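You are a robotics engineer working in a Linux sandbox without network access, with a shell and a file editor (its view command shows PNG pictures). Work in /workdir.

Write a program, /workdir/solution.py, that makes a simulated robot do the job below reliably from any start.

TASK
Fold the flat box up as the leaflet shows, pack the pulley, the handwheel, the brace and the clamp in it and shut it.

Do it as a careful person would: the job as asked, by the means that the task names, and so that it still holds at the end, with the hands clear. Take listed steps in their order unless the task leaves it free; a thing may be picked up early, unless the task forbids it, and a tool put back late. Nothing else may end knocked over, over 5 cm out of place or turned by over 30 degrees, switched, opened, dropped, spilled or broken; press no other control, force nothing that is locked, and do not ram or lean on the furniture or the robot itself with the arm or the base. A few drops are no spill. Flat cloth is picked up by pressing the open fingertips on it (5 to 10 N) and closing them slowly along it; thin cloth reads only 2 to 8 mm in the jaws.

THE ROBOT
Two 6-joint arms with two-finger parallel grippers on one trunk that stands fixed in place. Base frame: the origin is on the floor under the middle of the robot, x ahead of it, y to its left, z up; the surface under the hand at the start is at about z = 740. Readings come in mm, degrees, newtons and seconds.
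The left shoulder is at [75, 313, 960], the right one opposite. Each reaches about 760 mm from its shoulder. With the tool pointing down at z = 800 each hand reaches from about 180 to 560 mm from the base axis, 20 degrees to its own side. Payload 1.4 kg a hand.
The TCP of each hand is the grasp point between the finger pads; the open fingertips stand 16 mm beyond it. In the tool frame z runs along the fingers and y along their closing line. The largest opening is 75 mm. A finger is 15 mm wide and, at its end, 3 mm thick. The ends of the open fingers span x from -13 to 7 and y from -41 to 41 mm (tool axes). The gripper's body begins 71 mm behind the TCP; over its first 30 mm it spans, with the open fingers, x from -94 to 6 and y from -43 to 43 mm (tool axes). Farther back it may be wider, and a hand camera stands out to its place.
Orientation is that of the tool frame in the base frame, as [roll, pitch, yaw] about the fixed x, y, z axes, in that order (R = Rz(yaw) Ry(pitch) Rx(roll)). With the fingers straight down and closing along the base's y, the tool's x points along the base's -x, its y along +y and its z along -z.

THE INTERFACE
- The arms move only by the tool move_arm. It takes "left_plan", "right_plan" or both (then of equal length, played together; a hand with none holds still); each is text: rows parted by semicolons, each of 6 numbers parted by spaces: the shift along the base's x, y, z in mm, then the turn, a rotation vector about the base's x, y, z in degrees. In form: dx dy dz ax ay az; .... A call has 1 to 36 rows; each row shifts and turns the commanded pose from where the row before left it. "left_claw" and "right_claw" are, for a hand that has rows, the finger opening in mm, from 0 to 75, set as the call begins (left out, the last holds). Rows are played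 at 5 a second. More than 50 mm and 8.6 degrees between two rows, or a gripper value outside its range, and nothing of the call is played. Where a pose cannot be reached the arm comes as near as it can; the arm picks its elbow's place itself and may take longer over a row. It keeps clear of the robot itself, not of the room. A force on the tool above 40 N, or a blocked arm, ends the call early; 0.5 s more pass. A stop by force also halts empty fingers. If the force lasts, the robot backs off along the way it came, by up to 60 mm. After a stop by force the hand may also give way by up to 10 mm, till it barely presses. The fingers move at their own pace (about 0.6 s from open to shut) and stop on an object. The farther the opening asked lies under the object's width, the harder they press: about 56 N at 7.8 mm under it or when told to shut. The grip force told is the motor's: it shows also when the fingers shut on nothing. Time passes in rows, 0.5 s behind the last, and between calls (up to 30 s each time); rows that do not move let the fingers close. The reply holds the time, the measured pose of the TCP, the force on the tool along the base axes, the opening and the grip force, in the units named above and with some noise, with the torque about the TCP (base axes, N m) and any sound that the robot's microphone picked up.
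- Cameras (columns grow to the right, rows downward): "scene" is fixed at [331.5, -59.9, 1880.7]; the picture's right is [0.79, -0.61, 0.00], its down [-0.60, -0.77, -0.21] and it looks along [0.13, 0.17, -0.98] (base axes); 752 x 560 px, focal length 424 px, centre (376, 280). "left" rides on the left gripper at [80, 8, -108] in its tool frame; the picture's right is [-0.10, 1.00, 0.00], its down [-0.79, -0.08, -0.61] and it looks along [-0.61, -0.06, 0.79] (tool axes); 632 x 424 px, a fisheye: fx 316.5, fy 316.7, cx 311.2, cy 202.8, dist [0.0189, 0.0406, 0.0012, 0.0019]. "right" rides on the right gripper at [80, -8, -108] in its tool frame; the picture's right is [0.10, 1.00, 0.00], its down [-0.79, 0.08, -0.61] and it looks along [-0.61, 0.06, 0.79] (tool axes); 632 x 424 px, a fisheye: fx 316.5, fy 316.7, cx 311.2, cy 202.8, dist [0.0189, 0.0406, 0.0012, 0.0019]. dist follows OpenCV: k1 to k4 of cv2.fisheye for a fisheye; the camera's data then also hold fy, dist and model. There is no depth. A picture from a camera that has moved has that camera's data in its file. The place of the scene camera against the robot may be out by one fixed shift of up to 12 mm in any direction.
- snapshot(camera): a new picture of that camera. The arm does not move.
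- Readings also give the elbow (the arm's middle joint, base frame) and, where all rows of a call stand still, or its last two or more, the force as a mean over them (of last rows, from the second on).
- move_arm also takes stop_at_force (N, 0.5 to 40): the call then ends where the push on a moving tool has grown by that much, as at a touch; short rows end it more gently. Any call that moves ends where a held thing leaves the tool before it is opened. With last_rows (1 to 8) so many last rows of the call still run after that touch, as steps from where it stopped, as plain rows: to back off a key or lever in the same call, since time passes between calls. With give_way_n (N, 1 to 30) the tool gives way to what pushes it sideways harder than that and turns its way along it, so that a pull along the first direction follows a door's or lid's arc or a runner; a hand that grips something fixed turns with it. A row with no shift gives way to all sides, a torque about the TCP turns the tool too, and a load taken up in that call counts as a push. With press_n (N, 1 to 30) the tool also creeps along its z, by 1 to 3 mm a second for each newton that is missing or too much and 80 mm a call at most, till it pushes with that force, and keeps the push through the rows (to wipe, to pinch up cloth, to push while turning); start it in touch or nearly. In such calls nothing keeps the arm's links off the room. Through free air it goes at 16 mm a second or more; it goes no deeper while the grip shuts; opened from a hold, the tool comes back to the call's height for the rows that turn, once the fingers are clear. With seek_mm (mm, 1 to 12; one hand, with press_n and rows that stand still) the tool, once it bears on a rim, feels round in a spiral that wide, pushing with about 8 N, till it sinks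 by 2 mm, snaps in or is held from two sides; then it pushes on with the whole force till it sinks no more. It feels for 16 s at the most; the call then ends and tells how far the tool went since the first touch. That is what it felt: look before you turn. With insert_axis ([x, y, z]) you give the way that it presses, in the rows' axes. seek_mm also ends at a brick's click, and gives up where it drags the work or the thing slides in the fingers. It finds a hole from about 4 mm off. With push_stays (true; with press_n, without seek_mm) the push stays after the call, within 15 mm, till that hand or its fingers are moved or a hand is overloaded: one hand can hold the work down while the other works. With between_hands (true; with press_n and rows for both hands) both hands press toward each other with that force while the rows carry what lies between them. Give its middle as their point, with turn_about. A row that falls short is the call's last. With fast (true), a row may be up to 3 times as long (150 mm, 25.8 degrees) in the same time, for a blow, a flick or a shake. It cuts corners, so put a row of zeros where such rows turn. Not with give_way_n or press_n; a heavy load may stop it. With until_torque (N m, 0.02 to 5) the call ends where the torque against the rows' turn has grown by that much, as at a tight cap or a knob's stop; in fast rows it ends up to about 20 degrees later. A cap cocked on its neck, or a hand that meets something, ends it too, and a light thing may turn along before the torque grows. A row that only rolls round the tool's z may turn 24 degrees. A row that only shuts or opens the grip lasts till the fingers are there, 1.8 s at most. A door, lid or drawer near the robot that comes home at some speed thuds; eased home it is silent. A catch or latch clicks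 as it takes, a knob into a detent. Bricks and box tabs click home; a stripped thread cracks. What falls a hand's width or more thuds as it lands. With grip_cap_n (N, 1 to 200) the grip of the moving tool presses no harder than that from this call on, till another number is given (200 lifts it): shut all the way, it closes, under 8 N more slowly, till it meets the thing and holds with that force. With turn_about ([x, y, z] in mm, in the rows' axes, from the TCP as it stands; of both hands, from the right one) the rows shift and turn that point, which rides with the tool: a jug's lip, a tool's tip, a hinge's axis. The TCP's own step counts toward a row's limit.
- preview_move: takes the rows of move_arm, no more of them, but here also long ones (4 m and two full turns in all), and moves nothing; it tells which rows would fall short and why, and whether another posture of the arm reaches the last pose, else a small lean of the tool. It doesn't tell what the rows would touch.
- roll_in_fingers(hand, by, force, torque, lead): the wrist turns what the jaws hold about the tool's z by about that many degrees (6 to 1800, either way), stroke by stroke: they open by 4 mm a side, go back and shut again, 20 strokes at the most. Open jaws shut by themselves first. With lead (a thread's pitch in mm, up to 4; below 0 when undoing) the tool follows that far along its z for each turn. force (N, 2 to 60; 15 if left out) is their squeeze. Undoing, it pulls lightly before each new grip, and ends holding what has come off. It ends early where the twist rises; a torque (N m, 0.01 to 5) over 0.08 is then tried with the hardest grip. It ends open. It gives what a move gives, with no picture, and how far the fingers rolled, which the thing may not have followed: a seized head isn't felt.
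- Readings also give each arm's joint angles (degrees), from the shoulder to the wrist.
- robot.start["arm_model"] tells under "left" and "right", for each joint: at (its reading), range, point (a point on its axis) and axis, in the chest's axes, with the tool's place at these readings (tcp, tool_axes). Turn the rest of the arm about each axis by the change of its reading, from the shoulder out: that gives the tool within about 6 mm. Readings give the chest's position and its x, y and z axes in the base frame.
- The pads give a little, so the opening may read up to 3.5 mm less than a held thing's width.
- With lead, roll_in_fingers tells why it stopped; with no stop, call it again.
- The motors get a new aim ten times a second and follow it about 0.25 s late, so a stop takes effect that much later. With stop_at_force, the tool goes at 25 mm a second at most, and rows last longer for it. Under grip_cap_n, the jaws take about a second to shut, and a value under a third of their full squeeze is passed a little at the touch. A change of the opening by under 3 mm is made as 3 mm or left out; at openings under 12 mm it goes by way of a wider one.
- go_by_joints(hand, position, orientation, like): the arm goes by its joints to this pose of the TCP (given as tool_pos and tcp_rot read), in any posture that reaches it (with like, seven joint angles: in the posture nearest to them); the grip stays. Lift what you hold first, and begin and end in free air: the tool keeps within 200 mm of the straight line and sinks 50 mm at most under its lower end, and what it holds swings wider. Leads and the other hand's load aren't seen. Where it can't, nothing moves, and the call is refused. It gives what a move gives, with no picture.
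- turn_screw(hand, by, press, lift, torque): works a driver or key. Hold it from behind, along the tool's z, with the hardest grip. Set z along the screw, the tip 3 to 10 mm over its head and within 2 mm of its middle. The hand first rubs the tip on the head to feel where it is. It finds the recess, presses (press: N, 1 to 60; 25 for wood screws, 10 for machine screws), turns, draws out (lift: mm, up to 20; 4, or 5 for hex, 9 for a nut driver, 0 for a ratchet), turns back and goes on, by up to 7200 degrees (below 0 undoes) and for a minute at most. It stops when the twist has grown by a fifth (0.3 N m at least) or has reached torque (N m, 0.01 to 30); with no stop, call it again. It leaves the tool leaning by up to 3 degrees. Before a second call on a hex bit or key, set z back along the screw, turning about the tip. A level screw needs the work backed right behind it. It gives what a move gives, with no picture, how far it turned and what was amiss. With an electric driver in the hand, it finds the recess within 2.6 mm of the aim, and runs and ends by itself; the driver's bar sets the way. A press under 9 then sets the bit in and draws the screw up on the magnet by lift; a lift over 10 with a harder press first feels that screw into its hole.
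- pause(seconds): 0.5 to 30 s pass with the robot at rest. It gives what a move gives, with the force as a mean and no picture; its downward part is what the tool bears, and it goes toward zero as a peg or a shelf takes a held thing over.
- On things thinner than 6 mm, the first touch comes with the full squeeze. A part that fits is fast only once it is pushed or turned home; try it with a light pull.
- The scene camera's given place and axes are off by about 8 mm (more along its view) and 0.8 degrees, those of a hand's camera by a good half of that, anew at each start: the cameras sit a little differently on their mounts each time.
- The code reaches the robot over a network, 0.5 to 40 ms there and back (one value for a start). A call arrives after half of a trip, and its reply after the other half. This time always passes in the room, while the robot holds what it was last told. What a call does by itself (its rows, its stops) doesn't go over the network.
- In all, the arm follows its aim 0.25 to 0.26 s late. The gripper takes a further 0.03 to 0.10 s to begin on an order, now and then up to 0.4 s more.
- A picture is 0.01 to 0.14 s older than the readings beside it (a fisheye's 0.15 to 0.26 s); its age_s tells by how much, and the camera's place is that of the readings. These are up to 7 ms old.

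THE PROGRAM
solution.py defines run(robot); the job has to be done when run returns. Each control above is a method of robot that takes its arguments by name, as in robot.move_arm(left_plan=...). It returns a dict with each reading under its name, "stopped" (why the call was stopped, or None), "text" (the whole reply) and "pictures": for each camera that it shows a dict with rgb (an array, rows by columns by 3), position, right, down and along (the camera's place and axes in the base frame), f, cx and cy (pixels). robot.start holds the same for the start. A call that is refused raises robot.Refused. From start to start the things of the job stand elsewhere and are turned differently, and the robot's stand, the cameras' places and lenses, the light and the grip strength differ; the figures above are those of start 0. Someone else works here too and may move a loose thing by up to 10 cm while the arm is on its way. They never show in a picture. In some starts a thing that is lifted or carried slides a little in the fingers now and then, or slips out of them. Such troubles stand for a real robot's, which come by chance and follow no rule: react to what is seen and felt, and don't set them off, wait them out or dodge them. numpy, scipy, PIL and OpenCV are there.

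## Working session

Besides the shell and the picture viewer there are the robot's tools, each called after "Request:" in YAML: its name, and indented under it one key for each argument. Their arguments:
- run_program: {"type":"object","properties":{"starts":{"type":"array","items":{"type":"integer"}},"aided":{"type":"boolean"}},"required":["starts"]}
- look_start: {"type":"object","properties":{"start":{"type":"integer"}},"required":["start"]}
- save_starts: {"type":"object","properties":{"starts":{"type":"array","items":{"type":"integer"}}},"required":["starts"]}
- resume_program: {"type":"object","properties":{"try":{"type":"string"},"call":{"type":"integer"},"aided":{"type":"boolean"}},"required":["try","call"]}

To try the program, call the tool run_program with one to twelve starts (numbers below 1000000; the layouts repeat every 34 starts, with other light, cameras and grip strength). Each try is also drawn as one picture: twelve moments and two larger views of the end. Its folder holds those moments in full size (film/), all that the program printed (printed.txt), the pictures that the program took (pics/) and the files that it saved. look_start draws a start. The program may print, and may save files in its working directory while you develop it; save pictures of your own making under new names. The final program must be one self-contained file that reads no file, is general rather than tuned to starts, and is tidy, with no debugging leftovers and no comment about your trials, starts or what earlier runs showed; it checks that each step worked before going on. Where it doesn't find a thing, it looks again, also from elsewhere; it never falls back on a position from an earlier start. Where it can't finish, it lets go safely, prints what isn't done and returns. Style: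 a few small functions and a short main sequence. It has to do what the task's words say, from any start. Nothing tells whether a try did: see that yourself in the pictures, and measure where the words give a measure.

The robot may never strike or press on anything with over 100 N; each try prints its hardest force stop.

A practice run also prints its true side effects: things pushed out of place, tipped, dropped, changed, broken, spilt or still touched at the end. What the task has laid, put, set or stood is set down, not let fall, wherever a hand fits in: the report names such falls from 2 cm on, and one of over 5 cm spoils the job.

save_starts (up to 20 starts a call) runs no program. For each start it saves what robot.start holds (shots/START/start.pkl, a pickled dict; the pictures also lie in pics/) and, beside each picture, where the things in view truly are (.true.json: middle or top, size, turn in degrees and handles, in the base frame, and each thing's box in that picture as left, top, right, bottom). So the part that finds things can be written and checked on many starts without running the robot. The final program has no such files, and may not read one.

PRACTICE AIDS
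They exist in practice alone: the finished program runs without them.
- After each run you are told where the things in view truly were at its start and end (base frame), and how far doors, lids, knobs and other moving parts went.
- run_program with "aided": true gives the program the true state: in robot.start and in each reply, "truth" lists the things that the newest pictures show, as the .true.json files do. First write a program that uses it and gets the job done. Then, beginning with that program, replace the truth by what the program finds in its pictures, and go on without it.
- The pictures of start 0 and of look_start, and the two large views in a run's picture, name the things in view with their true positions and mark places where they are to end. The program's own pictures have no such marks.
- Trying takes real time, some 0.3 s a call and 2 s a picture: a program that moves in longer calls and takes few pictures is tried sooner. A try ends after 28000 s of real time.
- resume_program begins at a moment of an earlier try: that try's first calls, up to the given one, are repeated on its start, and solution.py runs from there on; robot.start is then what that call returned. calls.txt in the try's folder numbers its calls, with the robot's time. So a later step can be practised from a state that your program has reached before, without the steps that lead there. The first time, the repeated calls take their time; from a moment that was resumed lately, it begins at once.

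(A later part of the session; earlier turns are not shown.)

Request:
run_program:
  starts: [2005,1393,373,407,441,475,509,369,403]
  aided: true

```text
start 2005: the program ran to its end; ended at 151 s after 67 calls; force stops 0; side effects: none; picture: runs/129_start2005/film.png
truly, at the start (base frame, mm): flat box middle [465.0, -278.0, 743.0], turned -173.0 degrees; pulley middle [322.0, 182.0, 753.0], turned -167.0 degrees; flat box inside top [465.0, -280.0, 744.0], turned -173.0 degrees; handwheel middle [246.0, 164.0, 753.0], turned -157.0 degrees; brace middle [340.0, 106.0, 753.0], turned -175.0 degrees; clamp middle [264.0, 88.0, 753.0], turned -142.0 degrees; order tray middle [293.0, 135.0, 745.0], turned -167.0 degrees; flat box right front ear middle [331.0, -185.0, 742.0], turned to -0.0 degrees (shut 90.0, open 0.0); flat box inner wall middle [444.0, -117.0, 742.0], turned to -0.0 degrees (shut 90.0, open 0.0); flat box wall top middle [447.0, -144.0, 742.0], turned to -0.0 degrees (shut 90.0, open 0.0); flat box front wall middle [451.0, -171.0, 743.0], turned to -0.0 degrees (shut 90.0, open 0.0); flat box right side middle [345.0, -294.0, 742.0], turned to 0.0 degrees (shut 90.0, open 0.0); flat box left front ear middle [570.0, -154.0, 744.0], turned to -0.0 degrees (shut 90.0, open 0.0); flat box right back ear middle [359.0, -400.0, 742.0], turned to -0.0 degrees (shut 90.0, open 0.0); flat box back wall middle [478.0, -386.0, 742.0], turned to -0.1 degrees (shut 90.0, open 0.0); flat box left side middle [584.0, -263.0, 744.0], turned to 0.6 degrees (shut 90.0, open 0.0)
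truly, at the end (base frame, mm): flat box middle [358.0, -222.0, 741.0], turned 179.0 degrees; pulley middle [322.0, 182.0, 753.0], turned -167.0 degrees; flat box inside top [358.0, -223.0, 743.0], turned 179.0 degrees; handwheel middle [246.0, 164.0, 753.0], turned -157.0 degrees; brace middle [340.0, 106.0, 753.0], turned -175.0 degrees; clamp middle [264.0, 88.0, 753.0], turned -142.0 degrees; flat box right lid wing middle [242.0, -433.0, 742.0], turned to 0.2 degrees (shut 90.0, open 0.0); flat box lid flap middle [351.0, -531.0, 741.0], turned to 0.0 degrees (shut 90.0, open 0.0); flat box lid middle [353.0, -433.0, 742.0], turned to -0.0 degrees (shut 90.0, open 0.0); flat box right back ear middle [235.0, -326.0, 742.0], turned to 0.5 degrees (shut 90.0, open 0.0); flat box back wall middle [355.0, -330.0, 742.0], turned to 0.0 degrees (shut 90.0, open 0.0); flat box left lid wing middle [463.0, -439.0, 742.0], turned to 0.0 degrees (shut 90.0, open 0.0); fan carrier middle [536.0, 489.0, 764.0], turned 0.0 degrees; flat box right side middle [237.0, -219.0, 742.0], turned to 0.3 degrees (shut 90.0, open 0.0); flat box left back ear middle [476.0, -332.0, 742.0], turned to 0.0 degrees (shut 90.0, open 0.0); folded teal t-shirt middle [361.0, -791.0, 771.0], turned -89.0 degrees
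truly, parts that move: flat box right front ear turns from 90 (shut) to 0 (open) degrees: -0 at the start, -0 to 0.2 on the way, 0.2 at the end; flat box inner wall turns from 90 (shut) to 0 (open) degrees: -0 at the start, -0 to 0.1 on the way, 0.1 at the end; flat box wall top turns from 90 (shut) to 0 (open) degrees: -0 at the start, -0.1 to -0 on the way, -0.1 at the end; flat box front wall turns from 90 (shut) to 0 (open) degrees: -0 at the start, -0 to 0.1 on the way, 0.1 at the end; flat box right side turns from 90 (shut) to 0 (open) degrees: 0 at the start, 0 to 0.3 on the way, 0.3 at the end; flat box left front ear turns from 90 (shut) to 0 (open) degrees: -0 at the start, -0 to -0 on the way, -0 at the end; flat box right back ear turns from 90 (shut) to 0 (open) degrees: -0 at the start, -0 to 0.5 on the way, 0.5 at the end; flat box back wall turns from 90 (shut) to 0 (open) degrees: -0.1 at the start, -0.1 to 0.1 on the way, 0 at the end

start 1393: the program ran to its end; ended at 115 s after 55 calls; force stops 0; side effects: bed towel was pushed out of place; picture: runs/129_start1393/film.png
truly, at the start (base frame, mm): flat box middle [465.0, -278.0, 743.0], turned -173.0 degrees; pulley middle [322.0, 182.0, 753.0], turned -167.0 degrees; flat box inside top [465.0, -280.0, 744.0], turned -173.0 degrees; handwheel middle [246.0, 164.0, 753.0], turned -157.0 degrees; brace middle [340.0, 106.0, 753.0], turned -175.0 degrees; clamp middle [264.0, 88.0, 753.0], turned -142.0 degrees; flat box right front ear middle [331.0, -185.0, 742.0], turned to -0.0 degrees (shut 90.0, open 0.0); order tray middle [293.0, 135.0, 745.0], turned -167.0 degrees; flat box front wall middle [451.0, -171.0, 743.0], turned to -0.0 degrees (shut 90.0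, open 0.0); flat box wall top middle [447.0, -144.0, 742.0], turned to -0.0 degrees (shut 90.0, open 0.0); flat box inner wall middle [444.0, -117.0, 742.0], turned to -0.0 degrees (shut 90.0, open 0.0); flat box right side middle [345.0, -294.0, 742.0], turned to 0.0 degrees (shut 90.0, open 0.0); flat box left front ear middle [570.0, -154.0, 744.0], turned to -0.0 degrees (shut 90.0, open 0.0); flat box right back ear middle [359.0, -400.0, 742.0], turned to -0.0 degrees (shut 90.0, open 0.0); flat box left side middle [584.0, -263.0, 744.0], turned to 0.6 degrees (shut 90.0, open 0.0); flat box back wall middle [478.0, -386.0, 742.0], turned to -0.1 degrees (shut 90.0, open 0.0)
truly, at the end (base frame, mm): flat box middle [359.0, -200.0, 742.0], turned -177.0 degrees; pulley middle [322.0, 182.0, 753.0], turned -167.0 degrees; flat box inside top [359.0, -202.0, 743.0], turned -177.0 degrees; handwheel middle [246.0, 164.0, 753.0], turned -157.0 degrees; brace middle [340.0, 106.0, 753.0], turned -175.0 degrees; clamp middle [264.0, 88.0, 753.0], turned -142.0 degrees; flat box right lid wing middle [259.0, -420.0, 742.0], turned to 0.2 degrees (shut 90.0, open 0.0); flat box lid flap middle [374.0, -510.0, 742.0], turned to 0.0 degrees (shut 90.0, open 0.0); flat box lid middle [369.0, -411.0, 742.0], turned to -0.0 degrees (shut 90.0, open 0.0); flat box right back ear middle [244.0, -314.0, 742.0], turned to 0.3 degrees (shut 90.0, open 0.0); flat box back wall middle [364.0, -309.0, 742.0], turned to 0.0 degrees (shut 90.0, open 0.0); flat box left lid wing middle [479.0, -409.0, 742.0], turned to 0.1 degrees (shut 90.0, open 0.0); fan carrier middle [536.0, 489.0, 764.0], turned 0.0 degrees; flat box right side middle [238.0, -206.0, 742.0], turned to 0.4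 degrees (shut 90.0, open 0.0); flat box left back ear middle [484.0, -302.0, 743.0], turned to 0.0 degrees (shut 90.0, open 0.0); folded teal t-shirt middle [361.0, -791.0, 771.0], turned -89.0 degrees
truly, parts that move: flat box right front ear turns from 90 (shut) to 0 (open) degrees: -0 at the start, -0 to -0 on the way, -0 at the end; flat box front wall turns from 90 (shut) to 0 (open) degrees: -0 at the start, -0 to -0 on the way, 0 at the end; flat box wall top turns from 90 (shut) to 0 (open) degrees: -0 at the start, -0 to -0 on the way, 0 at the end; flat box inner wall turns from 90 (shut) to 0 (open) degrees: -0 at the start, -0 to -0 on the way, 0 at the end; flat box right side turns from 90 (shut) to 0 (open) degrees: 0 at the start, 0 to 0.4 on the way, 0.4 at the end; flat box left front ear turns from 90 (shut) to 0 (open) degrees: -0 at the start, -0 to -0 on the way, -0 at the end; flat box right back ear turns from 90 (shut) to 0 (open) degrees: -0 at the start, -0 to 0.3 on the way, 0.3 at the end; flat box left side turns from 90 (shut) to 0 (open) degrees: 0.6 at the start, 0.6 to 2.4 on the way, 2.1 at the end

start 373: the program ran to its end; ended at 132 s after 62 calls; force stops 0; side effects: bed towel was pushed out of place; picture: runs/129_start373/film.png
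truly, at the start (base frame, mm): flat box middle [465.0, -278.0, 743.0], turned -173.0 degrees; pulley middle [322.0, 182.0, 753.0], turned -167.0 degrees; flat box inside top [465.0, -280.0, 744.0], turned -173.0 degrees; handwheel middle [246.0, 164.0, 753.0], turned -157.0 degrees; brace middle [340.0, 106.0, 753.0], turned -175.0 degrees; clamp middle [264.0, 88.0, 753.0], turned -142.0 degrees; order tray middle [293.0, 135.0, 745.0], turned -167.0 degrees; flat box right front ear middle [331.0, -185.0, 742.0], turned to -0.0 degrees (shut 90.0, open 0.0); flat box right side middle [345.0, -294.0, 742.0], turned to 0.0 degrees (shut 90.0, open 0.0); flat box front wall middle [451.0, -171.0, 743.0], turned to -0.0 degrees (shut 90.0, open 0.0); flat box wall top middle [447.0, -144.0, 742.0], turned to -0.0 degrees (shut 90.0, open 0.0); flat box inner wall middle [444.0, -117.0, 742.0], turned to -0.0 degrees (shut 90.0, open 0.0); flat box right back ear middle [359.0, -400.0, 742.0], turned to -0.0 degrees (shut 90.0, open 0.0); flat box back wall middle [478.0, -386.0, 742.0], turned to -0.1 degrees (shut 90.0, open 0.0); flat box left front ear middle [570.0, -154.0, 744.0], turned to -0.0 degrees (shut 90.0, open 0.0); flat box left side middle [584.0, -263.0, 744.0], turned to 0.6 degrees (shut 90.0, open 0.0)
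truly, at the end (base frame, mm): flat box middle [359.0, -206.0, 742.0], turned -178.0 degrees; pulley middle [322.0, 182.0, 753.0], turned -167.0 degrees; flat box inside top [359.0, -207.0, 743.0], turned -178.0 degrees; handwheel middle [246.0, 164.0, 753.0], turned -157.0 degrees; brace middle [340.0, 106.0, 753.0], turned -175.0 degrees; clamp middle [264.0, 88.0, 753.0], turned -142.0 degrees; flat box right lid wing middle [255.0, -423.0, 742.0], turned to 0.2 degrees (shut 90.0, open 0.0); flat box lid flap middle [368.0, -515.0, 742.0], turned to 0.0 degrees (shut 90.0, open 0.0); flat box lid middle [365.0, -417.0, 742.0], turned to -0.0 degrees (shut 90.0, open 0.0); flat box right back ear middle [242.0, -317.0, 742.0], turned to 0.2 degrees (shut 90.0, open 0.0); flat box back wall middle [362.0, -314.0, 742.0], turned to 0.0 degrees (shut 90.0, open 0.0); flat box left lid wing middle [476.0, -417.0, 742.0], turned to 0.0 degrees (shut 90.0, open 0.0); fan carrier middle [536.0, 489.0, 764.0], turned 0.0 degrees; flat box right side middle [238.0, -209.0, 742.0], turned to 0.4 degrees (shut 90.0, open 0.0); flat box left back ear middle [483.0, -310.0, 743.0], turned to -0.0 degrees (shut 90.0, open 0.0); folded teal t-shirt middle [361.0, -791.0, 771.0], turned -89.0 degrees
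truly, parts that move: flat box right front ear turns from 90 (shut) to 0 (open) degrees: -0 at the start, -0 to 0.2 on the way, 0.2 at the end; flat box right side turns from 90 (shut) to 0 (open) degrees: 0 at the start, 0 to 0.4 on the way, 0.4 at the end; flat box front wall turns from 90 (shut) to 0 (open) degrees: -0 at the start, -0 to 0.1 on the way, 0.1 at the end; flat box wall top turns from 90 (shut) to 0 (open) degrees: -0 at the start, -0 to -0 on the way, 0 at the end; flat box inner wall turns from 90 (shut) to 0 (open) degrees: -0 at the start, -0 to -0 on the way, 0 at the end; flat box right back ear turns from 90 (shut) to 0 (open) degrees: -0 at the start, -0 to 0.2 on the way, 0.2 at the end; flat box back wall turns from 90 (shut) to 0 (open) degrees: -0.1 at the start, -0.1 to 0.1 on the way, 0 at the end; flat box left front ear turns from 90 (shut) to 0 (open) degrees: -0 at the start, -0 to -0 on the way, -0 at the end

start 407: the program ran to its end; ended at 127 s after 59 calls; force stops 0; side effects: none; picture: runs/129_start407/film.png
truly, at the start (base frame, mm): flat box middle [465.0, -278.0, 743.0], turned -173.0 degrees; pulley middle [322.0, 182.0, 753.0], turned -167.0 degrees; flat box inside top [465.0, -280.0, 744.0], turned -173.0 degrees; handwheel middle [246.0, 164.0, 753.0], turned -157.0 degrees; brace middle [340.0, 106.0, 753.0], turned -175.0 degrees; clamp middle [264.0, 88.0, 753.0], turned -142.0 degrees; flat box right front ear middle [331.0, -185.0, 742.0], turned to -0.0 degrees (shut 90.0, open 0.0); flat box wall top middle [447.0, -144.0, 742.0], turned to -0.0 degrees (shut 90.0, open 0.0); flat box front wall middle [451.0, -171.0, 743.0], turned to -0.0 degrees (shut 90.0, open 0.0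); order tray middle [293.0, 135.0, 745.0], turned -167.0 degrees; flat box inner wall middle [444.0, -117.0, 742.0], turned to -0.0 degrees (shut 90.0, open 0.0); flat box right side middle [345.0, -294.0, 742.0], turned to 0.0 degrees (shut 90.0, open 0.0); flat box left front ear middle [570.0, -154.0, 744.0], turned to -0.0 degrees (shut 90.0, open 0.0); flat box right back ear middle [359.0, -400.0, 742.0], turned to -0.0 degrees (shut 90.0, open 0.0); flat box left side middle [584.0, -263.0, 744.0], turned to 0.6 degrees (shut 90.0, open 0.0); flat box back wall middle [478.0, -386.0, 742.0], turned to -0.1 degrees (shut 90.0, open 0.0)
truly, at the end (base frame, mm): flat box middle [359.0, -205.0, 741.0], turned -177.0 degrees; pulley middle [322.0, 182.0, 753.0], turned -167.0 degrees; flat box inside top [359.0, -207.0, 743.0], turned -177.0 degrees; handwheel middle [246.0, 164.0, 753.0], turned -157.0 degrees; brace middle [340.0, 106.0, 753.0], turned -175.0 degrees; clamp middle [264.0, 88.0, 753.0], turned -142.0 degrees; flat box right lid wing middle [261.0, -426.0, 742.0], turned to 0.2 degrees (shut 90.0, open 0.0); flat box lid flap middle [377.0, -514.0, 742.0], turned to 0.0 degrees (shut 90.0, open 0.0); flat box lid middle [371.0, -416.0, 742.0], turned to -0.0 degrees (shut 90.0, open 0.0); flat box right back ear middle [245.0, -320.0, 742.0], turned to 0.2 degrees (shut 90.0, open 0.0); flat box back wall middle [365.0, -313.0, 742.0], turned to 0.0 degrees (shut 90.0, open 0.0); flat box left lid wing middle [482.0, -412.0, 742.0], turned to 0.0 degrees (shut 90.0, open 0.0); fan carrier middle [536.0, 489.0, 764.0], turned 0.0 degrees; flat box right side middle [238.0, -212.0, 742.0], turned to 0.4 degrees (shut 90.0, open 0.0); flat box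 left back ear middle [485.0, -305.0, 742.0], turned to 0.0 degrees (shut 90.0, open 0.0); folded teal t-shirt middle [361.0, -791.0, 771.0], turned -89.0 degrees
truly, parts that move: flat box right front ear turns from 90 (shut) to 0 (open) degrees: -0 at the start, -0 to -0 on the way, 0 at the end; flat box wall top turns from 90 (shut) to 0 (open) degrees: -0 at the start, -0 to -0 on the way, 0 at the end; flat box front wall turns from 90 (shut) to 0 (open) degrees: -0 at the start, -0 to 0.1 on the way, 0.1 at the end; flat box inner wall turns from 90 (shut) to 0 (open) degrees: -0 at the start, -0 to -0 on the way, 0 at the end; flat box right side turns from 90 (shut) to 0 (open) degrees: 0 at the start, 0 to 0.4 on the way, 0.4 at the end; flat box left front ear turns from 90 (shut) to 0 (open) degrees: -0 at the start, -0 to -0 on the way, -0 at the end; flat box right back ear turns from 90 (shut) to 0 (open) degrees: -0 at the start, -0 to 0.2 on the way, 0.2 at the end; flat box left side turns from 90 (shut) to 0 (open) degrees: 0.6 at the start, 0.6 to 2.4 on the way, 1.3 at the end

start 441: the program ran to its end; ended at 113 s after 55 calls; force stops 0; side effects: none; picture: runs/129_start441/film.png
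truly, at the start (base frame, mm): flat box middle [465.0, -278.0, 743.0], turned -173.0 degrees; pulley middle [322.0, 182.0, 753.0], turned -167.0 degrees; flat box inside top [465.0, -280.0, 744.0], turned -173.0 degrees; handwheel middle [246.0, 164.0, 753.0], turned -157.0 degrees; brace middle [340.0, 106.0, 753.0], turned -175.0 degrees; clamp middle [264.0, 88.0, 753.0], turned -142.0 degrees; flat box right side middle [345.0, -294.0, 742.0], turned to 0.0 degrees (shut 90.0, open 0.0); flat box right front ear middle [331.0, -185.0, 742.0], turned to -0.0 degrees (shut 90.0, open 0.0); flat box front wall middle [451.0, -171.0, 743.0], turned to -0.0 degrees (shut 90.0, open 0.0); flat box wall top middle [447.0, -144.0, 742.0], turned to -0.0 degrees (shut 90.0, open 0.0); flat box right back ear middle [359.0, -400.0, 742.0], turned to -0.0 degrees (shut 90.0, open 0.0); flat box inner wall middle [444.0, -117.0, 742.0], turned to -0.0 degrees (shut 90.0, open 0.0); flat box back wall middle [478.0, -386.0, 742.0], turned to -0.1 degrees (shut 90.0, open 0.0); order tray middle [293.0, 135.0, 745.0], turned -167.0 degrees; flat box left side middle [584.0, -263.0, 744.0], turned to 0.6 degrees (shut 90.0, open 0.0); flat box left front ear middle [570.0, -154.0, 744.0], turned to -0.0 degrees (shut 90.0, open 0.0)
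truly, at the end (base frame, mm): flat box middle [362.0, -210.0, 741.0], turned -177.0 degrees; pulley middle [322.0, 182.0, 753.0], turned -167.0 degrees; flat box inside top [362.0, -212.0, 743.0], turned -177.0 degrees; handwheel middle [246.0, 164.0, 753.0], turned -157.0 degrees; brace middle [340.0, 106.0, 753.0], turned -175.0 degrees; clamp middle [264.0, 88.0, 753.0], turned -142.0 degrees; flat box right lid wing middle [264.0, -431.0, 742.0], turned to 0.2 degrees (shut 90.0, open 0.0); flat box lid flap middle [380.0, -520.0, 741.0], turned to 0.0 degrees (shut 90.0, open 0.0); flat box lid middle [374.0, -421.0, 742.0], turned to -0.0 degrees (shut 90.0, open 0.0); flat box right back ear middle [248.0, -325.0, 742.0], turned to 0.3 degrees (shut 90.0, open 0.0); flat box back wall middle [368.0, -318.0, 742.0], turned to 0.0 degrees (shut 90.0, open 0.0); flat box left lid wing middle [485.0, -418.0, 742.0], turned to 0.1 degrees (shut 90.0, open 0.0); fan carrier middle [536.0, 489.0, 764.0], turned 0.0 degrees; flat box right side middle [242.0, -217.0, 742.0], turned to 0.3 degrees (shut 90.0, open 0.0); flat box left back ear middle [489.0, -311.0, 742.0], turned to 0.0 degrees (shut 90.0, open 0.0); folded teal t-shirt middle [361.0, -791.0, 771.0], turned -89.0 degrees
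truly, parts that move: flat box right side turns from 90 (shut) to 0 (open) degrees: 0 at the start, 0 to 0.3 on the way, 0.3 at the end; flat box right front ear turns from 90 (shut) to 0 (open) degrees: -0 at the start, -0 to -0 on the way, -0 at the end; flat box front wall turns from 90 (shut) to 0 (open) degrees: -0 at the start, -0 to 0.1 on the way, 0.1 at the end; flat box wall top turns from 90 (shut) to 0 (open) degrees: -0 at the start, -0 to -0 on the way, -0 at the end; flat box right back ear turns from 90 (shut) to 0 (open) degrees: -0 at the start, -0 to 0.3 on the way, 0.3 at the end; flat box inner wall turns from 90 (shut) to 0 (open) degrees: -0 at the start, -0 to -0 on the way, -0 at the end; flat box back wall turns from 90 (shut) to 0 (open) degrees: -0.1 at the start, -0.1 to 0 on the way, 0 at the end; flat box left side turns from 90 (shut) to 0 (open) degrees: 0.6 at the start, 0.6 to 2.5 on the way, 1.2 at the end

start 475: the program ran to its end; ended at 116 s after 55 calls; force stops 0; side effects: bed towel was pushed out of place; picture: runs/129_start475/film.png
truly, at the start (base frame, mm): flat box middle [465.0, -278.0, 743.0], turned -173.0 degrees; pulley middle [322.0, 182.0, 753.0], turned -167.0 degrees; flat box inside top [465.0, -280.0, 744.0], turned -173.0 degrees; handwheel middle [246.0, 164.0, 753.0], turned -157.0 degrees; brace middle [340.0, 106.0, 753.0], turned -175.0 degrees; clamp middle [264.0, 88.0, 753.0], turned -142.0 degrees; flat box right front ear middle [331.0, -185.0, 742.0], turned to -0.0 degrees (shut 90.0, open 0.0); order tray middle [293.0, 135.0, 745.0], turned -167.0 degrees; flat box front wall middle [451.0, -171.0, 743.0], turned to -0.0 degrees (shut 90.0, open 0.0); flat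 box wall top middle [447.0, -144.0, 742.0], turned to -0.0 degrees (shut 90.0, open 0.0); flat box right side middle [345.0, -294.0, 742.0], turned to 0.0 degrees (shut 90.0, open 0.0); flat box inner wall middle [444.0, -117.0, 742.0], turned to -0.0 degrees (shut 90.0, open 0.0); flat box right back ear middle [359.0, -400.0, 742.0], turned to -0.0 degrees (shut 90.0, open 0.0); flat box left front ear middle [570.0, -154.0, 744.0], turned to -0.0 degrees (shut 90.0, open 0.0); flat box back wall middle [478.0, -386.0, 742.0], turned to -0.1 degrees (shut 90.0, open 0.0); flat box left side middle [584.0, -263.0, 744.0], turned to 0.6 degrees (shut 90.0, open 0.0)
truly, at the end (base frame, mm): flat box middle [363.0, -208.0, 742.0], turned 180.0 degrees; pulley middle [322.0, 182.0, 753.0], turned -167.0 degrees; flat box inside top [363.0, -210.0, 743.0], turned 180.0 degrees; handwheel middle [246.0, 164.0, 753.0], turned -157.0 degrees; brace middle [340.0, 106.0, 753.0], turned -175.0 degrees; clamp middle [264.0, 88.0, 753.0], turned -142.0 degrees; flat box right lid wing middle [251.0, -422.0, 742.0], turned to 0.2 degrees (shut 90.0, open 0.0); flat box lid flap middle [362.0, -518.0, 742.0], turned to 0.0 degrees (shut 90.0, open 0.0); flat box lid middle [362.0, -420.0, 742.0], turned to -0.0 degrees (shut 90.0, open 0.0); flat box right back ear middle [242.0, -316.0, 742.0], turned to 0.2 degrees (shut 90.0, open 0.0); flat box back wall middle [362.0, -317.0, 742.0], turned to 0.0 degrees (shut 90.0, open 0.0); flat box left lid wing middle [473.0, -423.0, 742.0], turned to 0.0 degrees (shut 90.0, open 0.0); fan carrier middle [536.0, 489.0, 764.0], turned 0.0 degrees; flat box right side middle [242.0, -208.0, 742.0], turned to 0.3 degrees (shut 90.0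, open 0.0); flat box left back ear middle [483.0, -317.0, 743.0], turned to 0.0 degrees (shut 90.0, open 0.0); folded teal t-shirt middle [361.0, -791.0, 771.0], turned -89.0 degrees
truly, parts that move: flat box right front ear turns from 90 (shut) to 0 (open) degrees: -0 at the start, -0 to -0 on the way, -0 at the end; flat box front wall turns from 90 (shut) to 0 (open) degrees: -0 at the start, -0 to 0.1 on the way, 0.1 at the end; flat box wall top turns from 90 (shut) to 0 (open) degrees: -0 at the start, -0 to -0 on the way, -0 at the end; flat box right side turns from 90 (shut) to 0 (open) degrees: 0 at the start, 0 to 0.3 on the way, 0.3 at the end; flat box inner wall turns from 90 (shut) to 0 (open) degrees: -0 at the start, -0 to -0 on the way, -0 at the end; flat box right back ear turns from 90 (shut) to 0 (open) degrees: -0 at the start, -0 to 0.2 on the way, 0.2 at the end; flat box left front ear turns from 90 (shut) to 0 (open) degrees: -0 at the start, -0 to -0 on the way, -0 at the end; flat box back wall turns from 90 (shut) to 0 (open) degrees: -0.1 at the start, -0.1 to 0 on the way, 0 at the end

start 509: the program ran to its end; ended at 173 s after 79 calls; force stops 0; side effects: none; picture: runs/129_start509/film.png
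truly, at the start (base frame, mm): flat box middle [465.0, -278.0, 743.0], turned -173.0 degrees; pulley middle [322.0, 182.0, 753.0], turned -167.0 degrees; flat box inside top [465.0, -280.0, 744.0], turned -173.0 degrees; handwheel middle [246.0, 164.0, 753.0], turned -157.0 degrees; brace middle [340.0, 106.0, 753.0], turned -175.0 degrees; clamp middle [264.0, 88.0, 753.0], turned -142.0 degrees; flat box right front ear middle [331.0, -185.0, 742.0], turned to -0.0 degrees (shut 90.0, open 0.0); order tray middle [293.0, 135.0, 745.0], turned -167.0 degrees; flat box right side middle [345.0, -294.0, 742.0], turned to 0.0 degrees (shut 90.0, open 0.0); flat box front wall middle [451.0, -171.0, 743.0], turned to -0.0 degrees (shut 90.0, open 0.0); flat box wall top middle [447.0, -144.0, 742.0], turned to -0.0 degrees (shut 90.0, open 0.0); flat box inner wall middle [444.0, -117.0, 742.0], turned to -0.0 degrees (shut 90.0, open 0.0); flat box right back ear middle [359.0, -400.0, 742.0], turned to -0.0 degrees (shut 90.0, open 0.0); flat box back wall middle [478.0, -386.0, 742.0], turned to -0.1 degrees (shut 90.0, open 0.0); flat box left front ear middle [570.0, -154.0, 744.0], turned to -0.0 degrees (shut 90.0, open 0.0); flat box left side middle [584.0, -263.0, 744.0], turned to 0.6 degrees (shut 90.0, open 0.0)
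truly, at the end (base frame, mm): flat box middle [352.0, -214.0, 742.0], turned 175.0 degrees; pulley middle [322.0, 182.0, 753.0], turned -167.0 degrees; flat box inside top [352.0, -215.0, 743.0], turned 175.0 degrees; handwheel middle [246.0, 164.0, 753.0], turned -157.0 degrees; brace middle [340.0, 106.0, 753.0], turned -175.0 degrees; clamp middle [264.0, 88.0, 753.0], turned -142.0 degrees; flat box lid flap middle [324.0, -522.0, 741.0], turned to 0.0 degrees (shut 90.0, open 0.0); flat box right lid wing middle [222.0, -417.0, 742.0], turned to 0.2 degrees (shut 90.0, open 0.0); flat box lid middle [333.0, -424.0, 741.0], turned to 0.0 degrees (shut 90.0, open 0.0); flat box right back ear middle [222.0, -310.0, 742.0], turned to 0.3 degrees (shut 90.0, open 0.0); flat box back wall middle [342.0, -321.0, 742.0], turned to -0.0 degrees (shut 90.0, open 0.0); flat box left lid wing middle [442.0, -437.0, 742.0], turned to 0.1 degrees (shut 90.0, open 0.0); flat box left back ear middle [462.0, -332.0, 742.0], turned to 0.1 degrees (shut 90.0, open 0.0); fan carrier middle [536.0, 489.0, 764.0], turned 0.0 degrees; flat box right side middle [232.0, -203.0, 742.0], turned to 0.3 degrees (shut 90.0, open 0.0); folded teal t-shirt middle [361.0, -791.0, 771.0], turned -89.0 degrees
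truly, parts that move: flat box right front ear turns from 90 (shut) to 0 (open) degrees: -0 at the start, -0 to -0 on the way, 0 at the end; flat box right side turns from 90 (shut) to 0 (open) degrees: 0 at the start, 0 to 0.3 on the way, 0.3 at the end; flat box front wall turns from 90 (shut) to 0 (open) degrees: -0 at the start, -0 to 0.1 on the way, 0 at the end; flat box wall top turns from 90 (shut) to 0 (open) degrees: -0 at the start, -0.1 to -0 on the way, -0.1 at the end; flat box inner wall turns from 90 (shut) to 0 (open) degrees: -0 at the start, -0 to 0.1 on the way, 0.1 at the end; flat box right back ear turns from 90 (shut) to 0 (open) degrees: -0 at the start, -0 to 0.3 on the way, 0.3 at the end; flat box back wall turns from 90 (shut) to 0 (open) degrees: -0.1 at the start, -0.1 to 0.1 on the way, -0 at the end; flat box left front ear turns from 90 (shut) to 0 (open) degrees: -0 at the start, -0 to -0 on the way, -0 at the end

start 369: the program ran to its end; ended at 303 s after 130 calls; force stops 0; side effects: none; picture: runs/129_start369/film.png
truly, at the start (base frame, mm): flat box middle [499.0, -370.0, 742.0], turned -5.0 degrees; pulley middle [408.0, 158.0, 753.0], turned 152.0 degrees; flat box inside top [499.0, -368.0, 744.0], turned -5.0 degrees; handwheel middle [339.0, 195.0, 753.0], turned 162.0 degrees; brace middle [372.0, 89.0, 753.0], turned 144.0 degrees; clamp middle [303.0, 126.0, 753.0], turned 177.0 degrees; flat box left back ear middle [389.0, -251.0, 742.0], turned to -0.0 degrees (shut 90.0, open 0.0); flat box left lid wing middle [409.0, -146.0, 742.0], turned to 0.0 degrees (shut 90.0, open 0.0); flat box left side middle [379.0, -359.0, 742.0], turned to 0.0 degrees (shut 90.0, open 0.0);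 flat box back wall middle [509.0, -262.0, 743.0], turned to -0.2 degrees (shut 90.0, open 0.0); flat box lid middle [519.0, -160.0, 742.0], turned to -0.0 degrees (shut 90.0, open 0.0); flat box left front ear middle [368.0, -468.0, 742.0], turned to 0.1 degrees (shut 90.0, open 0.0); fan carrier middle [586.0, 439.0, 764.0], turned 0.0 degrees; order tray middle [355.0, 142.0, 745.0], turned 152.0 degrees; flat box lid flap middle [528.0, -62.0, 742.0], turned to -0.0 degrees (shut 90.0, open 0.0); flat box front wall middle [488.0, -478.0, 742.0], turned to -0.0 degrees (shut 90.0, open 0.0)
truly, at the end (base frame, mm): flat box middle [336.0, -203.0, 742.0], turned -180.0 degrees; pulley middle [408.0, 158.0, 753.0], turned 152.0 degrees; flat box inside top [336.0, -205.0, 743.0], turned -180.0 degrees; handwheel middle [339.0, 195.0, 753.0], turned 162.0 degrees; brace middle [372.0, 89.0, 753.0], turned 144.0 degrees; clamp middle [303.0, 126.0, 753.0], turned 177.0 degrees; flat box right lid wing middle [226.0, -418.0, 742.0], turned to 0.0 degrees (shut 90.0, open 0.0); flat box lid flap middle [337.0, -513.0, 742.0], turned to 0.2 degrees (shut 90.0, open 0.0); flat box lid middle [337.0, -415.0, 741.0], turned to 0.0 degrees (shut 90.0, open 0.0); flat box right back ear middle [216.0, -312.0, 742.0], turned to 0.2 degrees (shut 90.0, open 0.0); flat box back wall middle [336.0, -312.0, 742.0], turned to -0.0 degrees (shut 90.0, open 0.0); flat box left lid wing middle [447.0, -417.0, 742.0], turned to 0.3 degrees (shut 90.0, open 0.0); flat box left back ear middle [457.0, -311.0, 742.0], turned to 0.5 degrees (shut 90.0, open 0.0); flat box right side middle [215.0, -204.0, 742.0], turned to 0.3 degrees (shut 90.0, open 0.0); fan carrier middle [586.0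, 439.0, 764.0], turned 0.0 degrees; folded teal t-shirt middle [411.0, -841.0, 771.0], turned -89.0 degrees
truly, parts that move: flat box left back ear turns from 90 (shut) to 0 (open) degrees: -0 at the start, -0 to 1.1 on the way, 0.5 at the end; flat box left lid wing turns from 90 (shut) to 0 (open) degrees: 0 at the start, 0 to 0.3 on the way, 0.3 at the end; flat box left side turns from 90 (shut) to 0 (open) degrees: 0 at the start, 0 to 0.3 on the way, 0.2 at the end; flat box back wall turns from 90 (shut) to 0 (open) degrees: -0.2 at the start, -0.2 to 0.1 on the way, -0 at the end; flat box lid turns from 90 (shut) to 0 (open) degrees: -0 at the start, -0.1 to -0 on the way, 0 at the end; flat box left front ear turns from 90 (shut) to 0 (open) degrees: 0.1 at the start, 0.1 to 0.2 on the way, 0.2 at the end; flat box lid flap turns from 90 (shut) to 0 (open) degrees: -0 at the start, -0 to 0.2 on the way, 0.2 at the end; flat box front wall turns from 90 (shut) to 0 (open) degrees: -0 at the start, -0.2 to 0.1 on the way, 0.1 at the end

start 403: the program ran to its end; ended at 344 s after 156 calls; force stops 0; side effects: none; picture: runs/129_start403/film.png
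truly, at the start (base frame, mm): flat box middle [499.0, -370.0, 742.0], turned -5.0 degrees; pulley middle [408.0, 158.0, 753.0], turned 152.0 degrees; flat box inside top [499.0, -368.0, 744.0], turned -5.0 degrees; handwheel middle [339.0, 195.0, 753.0], turned 162.0 degrees; brace middle [372.0, 89.0, 753.0], turned 144.0 degrees; clamp middle [303.0, 126.0, 753.0], turned 177.0 degrees; flat box left back ear middle [389.0, -251.0, 742.0], turned to -0.0 degrees (shut 90.0, open 0.0); order tray middle [355.0, 142.0, 745.0], turned 152.0 degrees; flat box left side middle [379.0, -359.0, 742.0], turned to 0.0 degrees (shut 90.0, open 0.0); flat box left lid wing middle [409.0, -146.0, 742.0], turned to 0.0 degrees (shut 90.0, open 0.0); flat box back wall middle [509.0, -262.0, 743.0], turned to -0.2 degrees (shut 90.0, open 0.0); flat box lid middle [519.0, -160.0, 742.0], turned to -0.0 degrees (shut 90.0, open 0.0); flat box left front ear middle [368.0, -468.0, 742.0], turned to 0.1 degrees (shut 90.0, open 0.0); flat box lid flap middle [528.0, -62.0, 742.0], turned to -0.0 degrees (shut 90.0, open 0.0); flat box front wall middle [488.0, -478.0, 742.0], turned to -0.0 degrees (shut 90.0, open 0.0); flat box right back ear middle [629.0, -274.0, 743.0], turned to 0.1 degrees (shut 90.0, open 0.0)
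truly, at the end (base frame, mm): flat box middle [334.0, -209.0, 741.0], turned 178.0 degrees; pulley middle [408.0, 158.0, 753.0], turned 152.0 degrees; flat box inside top [334.0, -211.0, 743.0], turned 178.0 degrees; handwheel middle [339.0, 195.0, 753.0], turned 162.0 degrees; brace middle [372.0, 89.0, 753.0], turned 144.0 degrees; clamp middle [303.0, 126.0, 753.0], turned 177.0 degrees; flat box lid flap middle [324.0, -519.0, 742.0], turned to 0.5 degrees (shut 90.0, open 0.0); flat box right lid wing middle [217.0, -420.0, 742.0], turned to 0.3 degrees (shut 90.0, open 0.0); flat box lid middle [327.0, -420.0, 741.0], turned to -0.0 degrees (shut 90.0, open 0.0); flat box right back ear middle [210.0, -313.0, 742.0], turned to 0.8 degrees (shut 90.0, open 0.0); flat box back wall middle [331.0, -317.0, 741.0], turned to 0.0 degrees (shut 90.0, open 0.0); flat box left lid wing middle [438.0, -427.0, 742.0], turned to 0.3 degrees (shut 90.0, open 0.0); flat box left back ear middle [451.0, -321.0, 742.0], turned to 0.2 degrees (shut 90.0, open 0.0); flat box right side middle [214.0, -205.0, 742.0], turned to 0.1 degrees (shut 90.0, open 0.0); fan carrier middle [586.0, 439.0, 764.0], turned 0.0 degrees; flat box left side middle [455.0, -213.0, 742.0], turned to 0.2 degrees (shut 90.0, open 0.0)
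truly, parts that move: flat box left back ear turns from 90 (shut) to 0 (open) degrees: -0 at the start, -0.1 to 0.4 on the way, 0.2 at the end; flat box left side turns from 90 (shut) to 0 (open) degrees: 0 at the start, 0 to 0.3 on the way, 0.2 at the end; flat box left lid wing turns from 90 (shut) to 0 (open) degrees: 0 at the start, 0 to 0.3 on the way, 0.3 at the end; flat box back wall turns from 90 (shut) to 0 (open) degrees: -0.2 at the start, -0.2 to 0.1 on the way, 0 at the end; flat box lid turns from 90 (shut) to 0 (open) degrees: -0 at the start, -0 to -0 on the way, -0 at the end; flat box left front ear turns from 90 (shut) to 0 (open) degrees: 0.1 at the start, 0.1 to 0.1 on the way, 0.1 at the end; flat box lid flap turns from 90 (shut) to 0 (open) degrees: -0 at the start, -0 to 0.5 on the way, 0.5 at the end; flat box front wall turns from 90 (shut) to 0 (open) degrees: -0 at the start, -0.3 to 0.1 on the way, 0.1 at the end
```

```bash
cd /workdir; cat > dev/towel2.py <<'E'
import cv2, numpy as np, glob, sys
rows=[]
for d in sorted(glob.glob(f'runs/{sys.argv[1]}_start*')):
    if int(d.split('start')[1])%34!=33: continue
    fs=sorted(glob.glob(d+'/pics/*scene.png'))
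    print(d,[l.strip() for l in open(d+'/log.txt') if 'stray' in l or 'brush' in l or 'MISHAP' in l or 'STOP' in l])
    col=[]
    a=cv2.imread(fs[2]); hsv=cv2.cvtColor(a,cv2.COLOR_BGR2HSV); m=((hsv[...,0]<14)&(hsv[...,1]>170)&(hsv[...,2]>70)).astype(np.uint8)
    n,l,st,mid=cv2.connectedComponentsWithStats(m); k=1+st[1:,4].argmax(); u,v=mid[k].astype(int)
    cont=cv2.findContours((l==k).astype(np.uint8),cv2.RETR_EXTERNAL,cv2.CHAIN_APPROX_NONE)[0]
    for f in (fs[2],fs[-1]):
        im=cv2.imread(f); cv2.drawContours(im,cont,-1,(255,255,0),1)
        c=cv2.resize(im[v-80:v+80,u-110:u+60],(255,240))
        cv2.putText(c,d[5:],(3,14),0,0.45,(255,255,255),1); col.append(c)
    rows.append(np.vstack(col))
n=int(sys.argv[2]) if len(sys.argv)>2 else len(rows)
while len(rows)%n: rows.append(rows[0]*0)
cv2.imwrite('view/towel.png',np.vstack([np.hstack(rows[i:i+n]) for i in range(0,len(rows),n)]))
E
python3 dev/towel2.py 129; grep -n "stroke\|brush" runs/129_start1393/moves.txt | head -30
```

```text
runs/129_start1393 ['27 strayed 342', '27 brush [ 490.1 -243.4] 104.90362', '34 strayed 0']
runs/129_start2005 ['27 strayed 119', '27 brush [ 502.5 -272. ] 83.61706', '34 strayed 0']
runs/129_start373 ['33 strayed 340', '33 brush [ 494.9 -240.4] 100.97885', '40 strayed 0']
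runs/129_start407 ['30 strayed 134', '30 brush [ 509.6 -289.7] 81.432434', '37 strayed 0']
runs/129_start441 ['27 strayed 141', '27 brush [ 507.6 -285. ] 79.432434', '34 strayed 0']
runs/129_start475 ['27 strayed 268', '27 brush [ 506.2 -240.7] 86.50066', '34 strayed 0']
runs/129_start509 ['27 strayed 131', '27 brush [ 506.9 -285.5] 84.052635', '34 strayed 0']
14:16 stroke r [-2 35 40] F [-4  0  0] w 65.9 g 0   
16:19 stroke r [-1 35  8] F [-4  1 -1] w 65.9 g 0   
17:20 stroke r [129  41   3] F [ 0  2 -8] w 65.9 g 0   {'far side': 2}
19:21 stroke r [121  43  58] F [1 0 3] w 65.9 g 0   
22:25 brush_back r [-70 -17 131] F [-3  0  0] w 75.1 g 0   
25:27 brush [ 490.1 -243.4] 104.90362
26:27 choose brush_back r [15] 21
27:28 stroke r [-168  -26   38] F [ 1 -1 -2] w 32.2 g 0   
28:29 stroke r [-170  -26    9] F [ 1  0 -3] w 32.2 g 0   
29:30 stroke r [-295  -28    5] F [-4 -1 -9] w 32.2 g 0   
31:31 stroke r [-273  -28   52] F [-2 -1  1] w 32.2 g 0   
32:32 brush_back r [-47 -21 121] F [ 1 -1  0] w 74.7 g 0   
37:35 stroke r [ 3 37 35] F [-1 -1 -1] w 65.9 g 0   
39:38 stroke r [ 2 35  4] F [-2  0 -1] w 65.9 g 0   
40:39 stroke r [ 95 -35   3] F [ 3  1 -8] w 65.9 g 0   
42:40 stroke r [ 89 -33  59] F [0 0 2] w 65.9 g 0   
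```

View /workdir/view/towel.png

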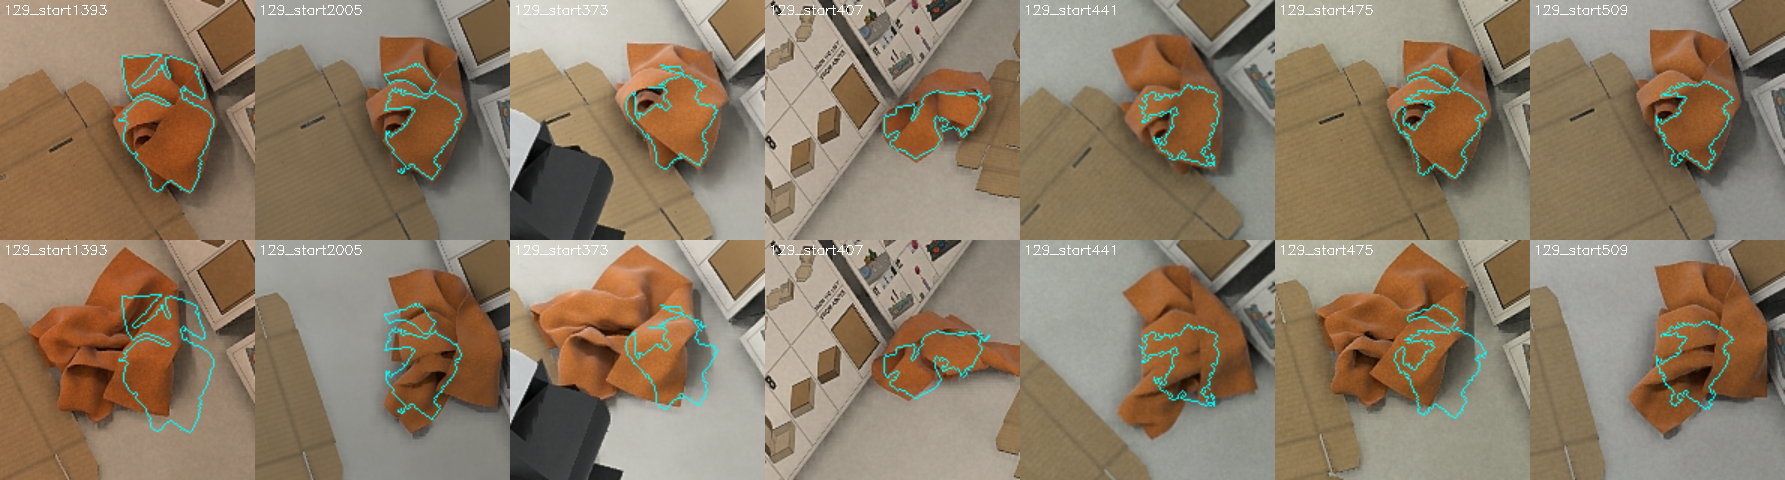

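```bash
cd /workdir; sed -n 8,48p runs/129_start1393/moves.txt | cut -c1-170; ls runs/129_start1393/pics | grep png | tr '\n' ' '; python3 - <<'E'
import cv2, numpy as np, glob
ims=[]
for r in ('129_start1393','129_start441'):
    fs=[f for f in sorted(glob.glob(f'runs/{r}/pics/*right.png'))]
    for f in fs[5:8]:
        im=cv2.imread(f); cv2.putText(im,f[5:],(3,14),0,0.6,(255,255,255),2); ims.append(im)
cv2.imwrite('view/towel2.png',np.vstack([np.hstack(ims[i:i+3]) for i in range(0,len(ims),3)]))
E
```

```text
9 look right [ 452.6 -277.7 -173.7] err [-12.    0.7  -1. ] 
10 calibrate r [ 57 141 150] F [ 2 -1 -1] w 75.1 g 0   
12 look right [ 452.3 -278.6 -173.7] err [-12.3  -0.2  -1. ] 
13 survey r [232 183 186] F [ 2 -1  0] w 75.1 g 0   
15 edge 188.0 parts [283.6 134.5]
15 == survey t=28 [ 465. -278. -173.] {}
16 stroke r [-2 35 40] F [-4  0  0] w 65.9 g 0   
18 look right 0.96/0.5 [ 451.3 -278.  -173.6] err [-13.3   0.4  -0.9] 
19 stroke r [-1 35  8] F [-4  1 -1] w 65.9 g 0   
20 stroke r [129  41   3] F [ 0  2 -8] w 65.9 g 0   {'far side': 2}
20 
21 stroke r [121  43  58] F [1 0 3] w 65.9 g 0   
22 drag r [ -9 -48 126] F [ 1 -1  0] w 65.9 g 0   
24 look right 0.89/0.5 [ 327.8 -293.9 -171.4] err [-14.6   2.9  -0.7] 
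25 brush_back r [-70 -17 131] F [-3  0  0] w 75.1 g 0   
27 look right 1.00/0.5 [ 328.2 -294.9 -171.3] err [-14.2   1.9  -0.5] 
27 strayed 342
27 brush [ 490.1 -243.4] 104.90362
27 choose brush_back r [15] 21
28 stroke r [-168  -26   38] F [ 1 -1 -2] w 32.2 g 0   
29 stroke r [-170  -26    9] F [ 1  0 -3] w 32.2 g 0   
30 stroke r [-295  -28    5] F [-4 -1 -9] w 32.2 g 0   
30 
31 stroke r [-273  -28   52] F [-2 -1  1] w 32.2 g 0   
32 brush_back r [-47 -21 121] F [ 1 -1  0] w 74.7 g 0   
34 look right 0.90/None [ 435.8 -262.8 -177.3] err [-14.   -0.2  -0.6] 
34 strayed 0
34 == pull clear t=69 [ 449.8 -262.6 -176.7] {}
34 slide [ 435.8 -262.8 -177.3] [ 439.2 -332.7] [ 345 -200  180] [ 449.8 -262.6 -176.7]
35 stroke r [ 3 37 35] F [-1 -1 -1] w 65.9 g 0   
37 look right 0.95/0.5 [ 435.8 -262.7 -177.3] err [-14.   -0.1  -0.6] 
38 stroke r [ 2 35  4] F [-2  0 -1] w 65.9 g 0   
39 stroke r [ 95 -35   3] F [ 3  1 -8] w 65.9 g 0   
39 
40 stroke r [ 89 -33  59] F [0 0 2] w 65.9 g 0   
41 drag r [ -5 -48 125] F [1 0 1] w 65.9 g 0   
43 look right 0.99/0.5 [ 344.4 -196.2 -177.8] err [-14.2   4.   -0.7] 
43 slide [ 344.4 -196.2 -177.8] [ 347.1 -266.1] [ 345 -200  180] [ 358.6 -200.2 -177.2]
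44 calibrate_left r [113 288 185] F [ 1 -2 -1] w 65.9 g 0   
45 calibrate l [  49 -158  152] F [-1  2  0] w 75.1 g 0   
47 look left [ 349.1 -202.  -178.1] err [-9.9 -2.  -1.1] 
000_left.png 000_right.png 000_scene.png 004_scene.png 007_right.png 011_right.png 015_right.png 018_scene.png 019_scene.png 022_right.png 031_right.png 035_right.png 044_right.png 047_right.png 056_right.png 062_left.png 065_left.png 069_left.png 072_scene.png 
```

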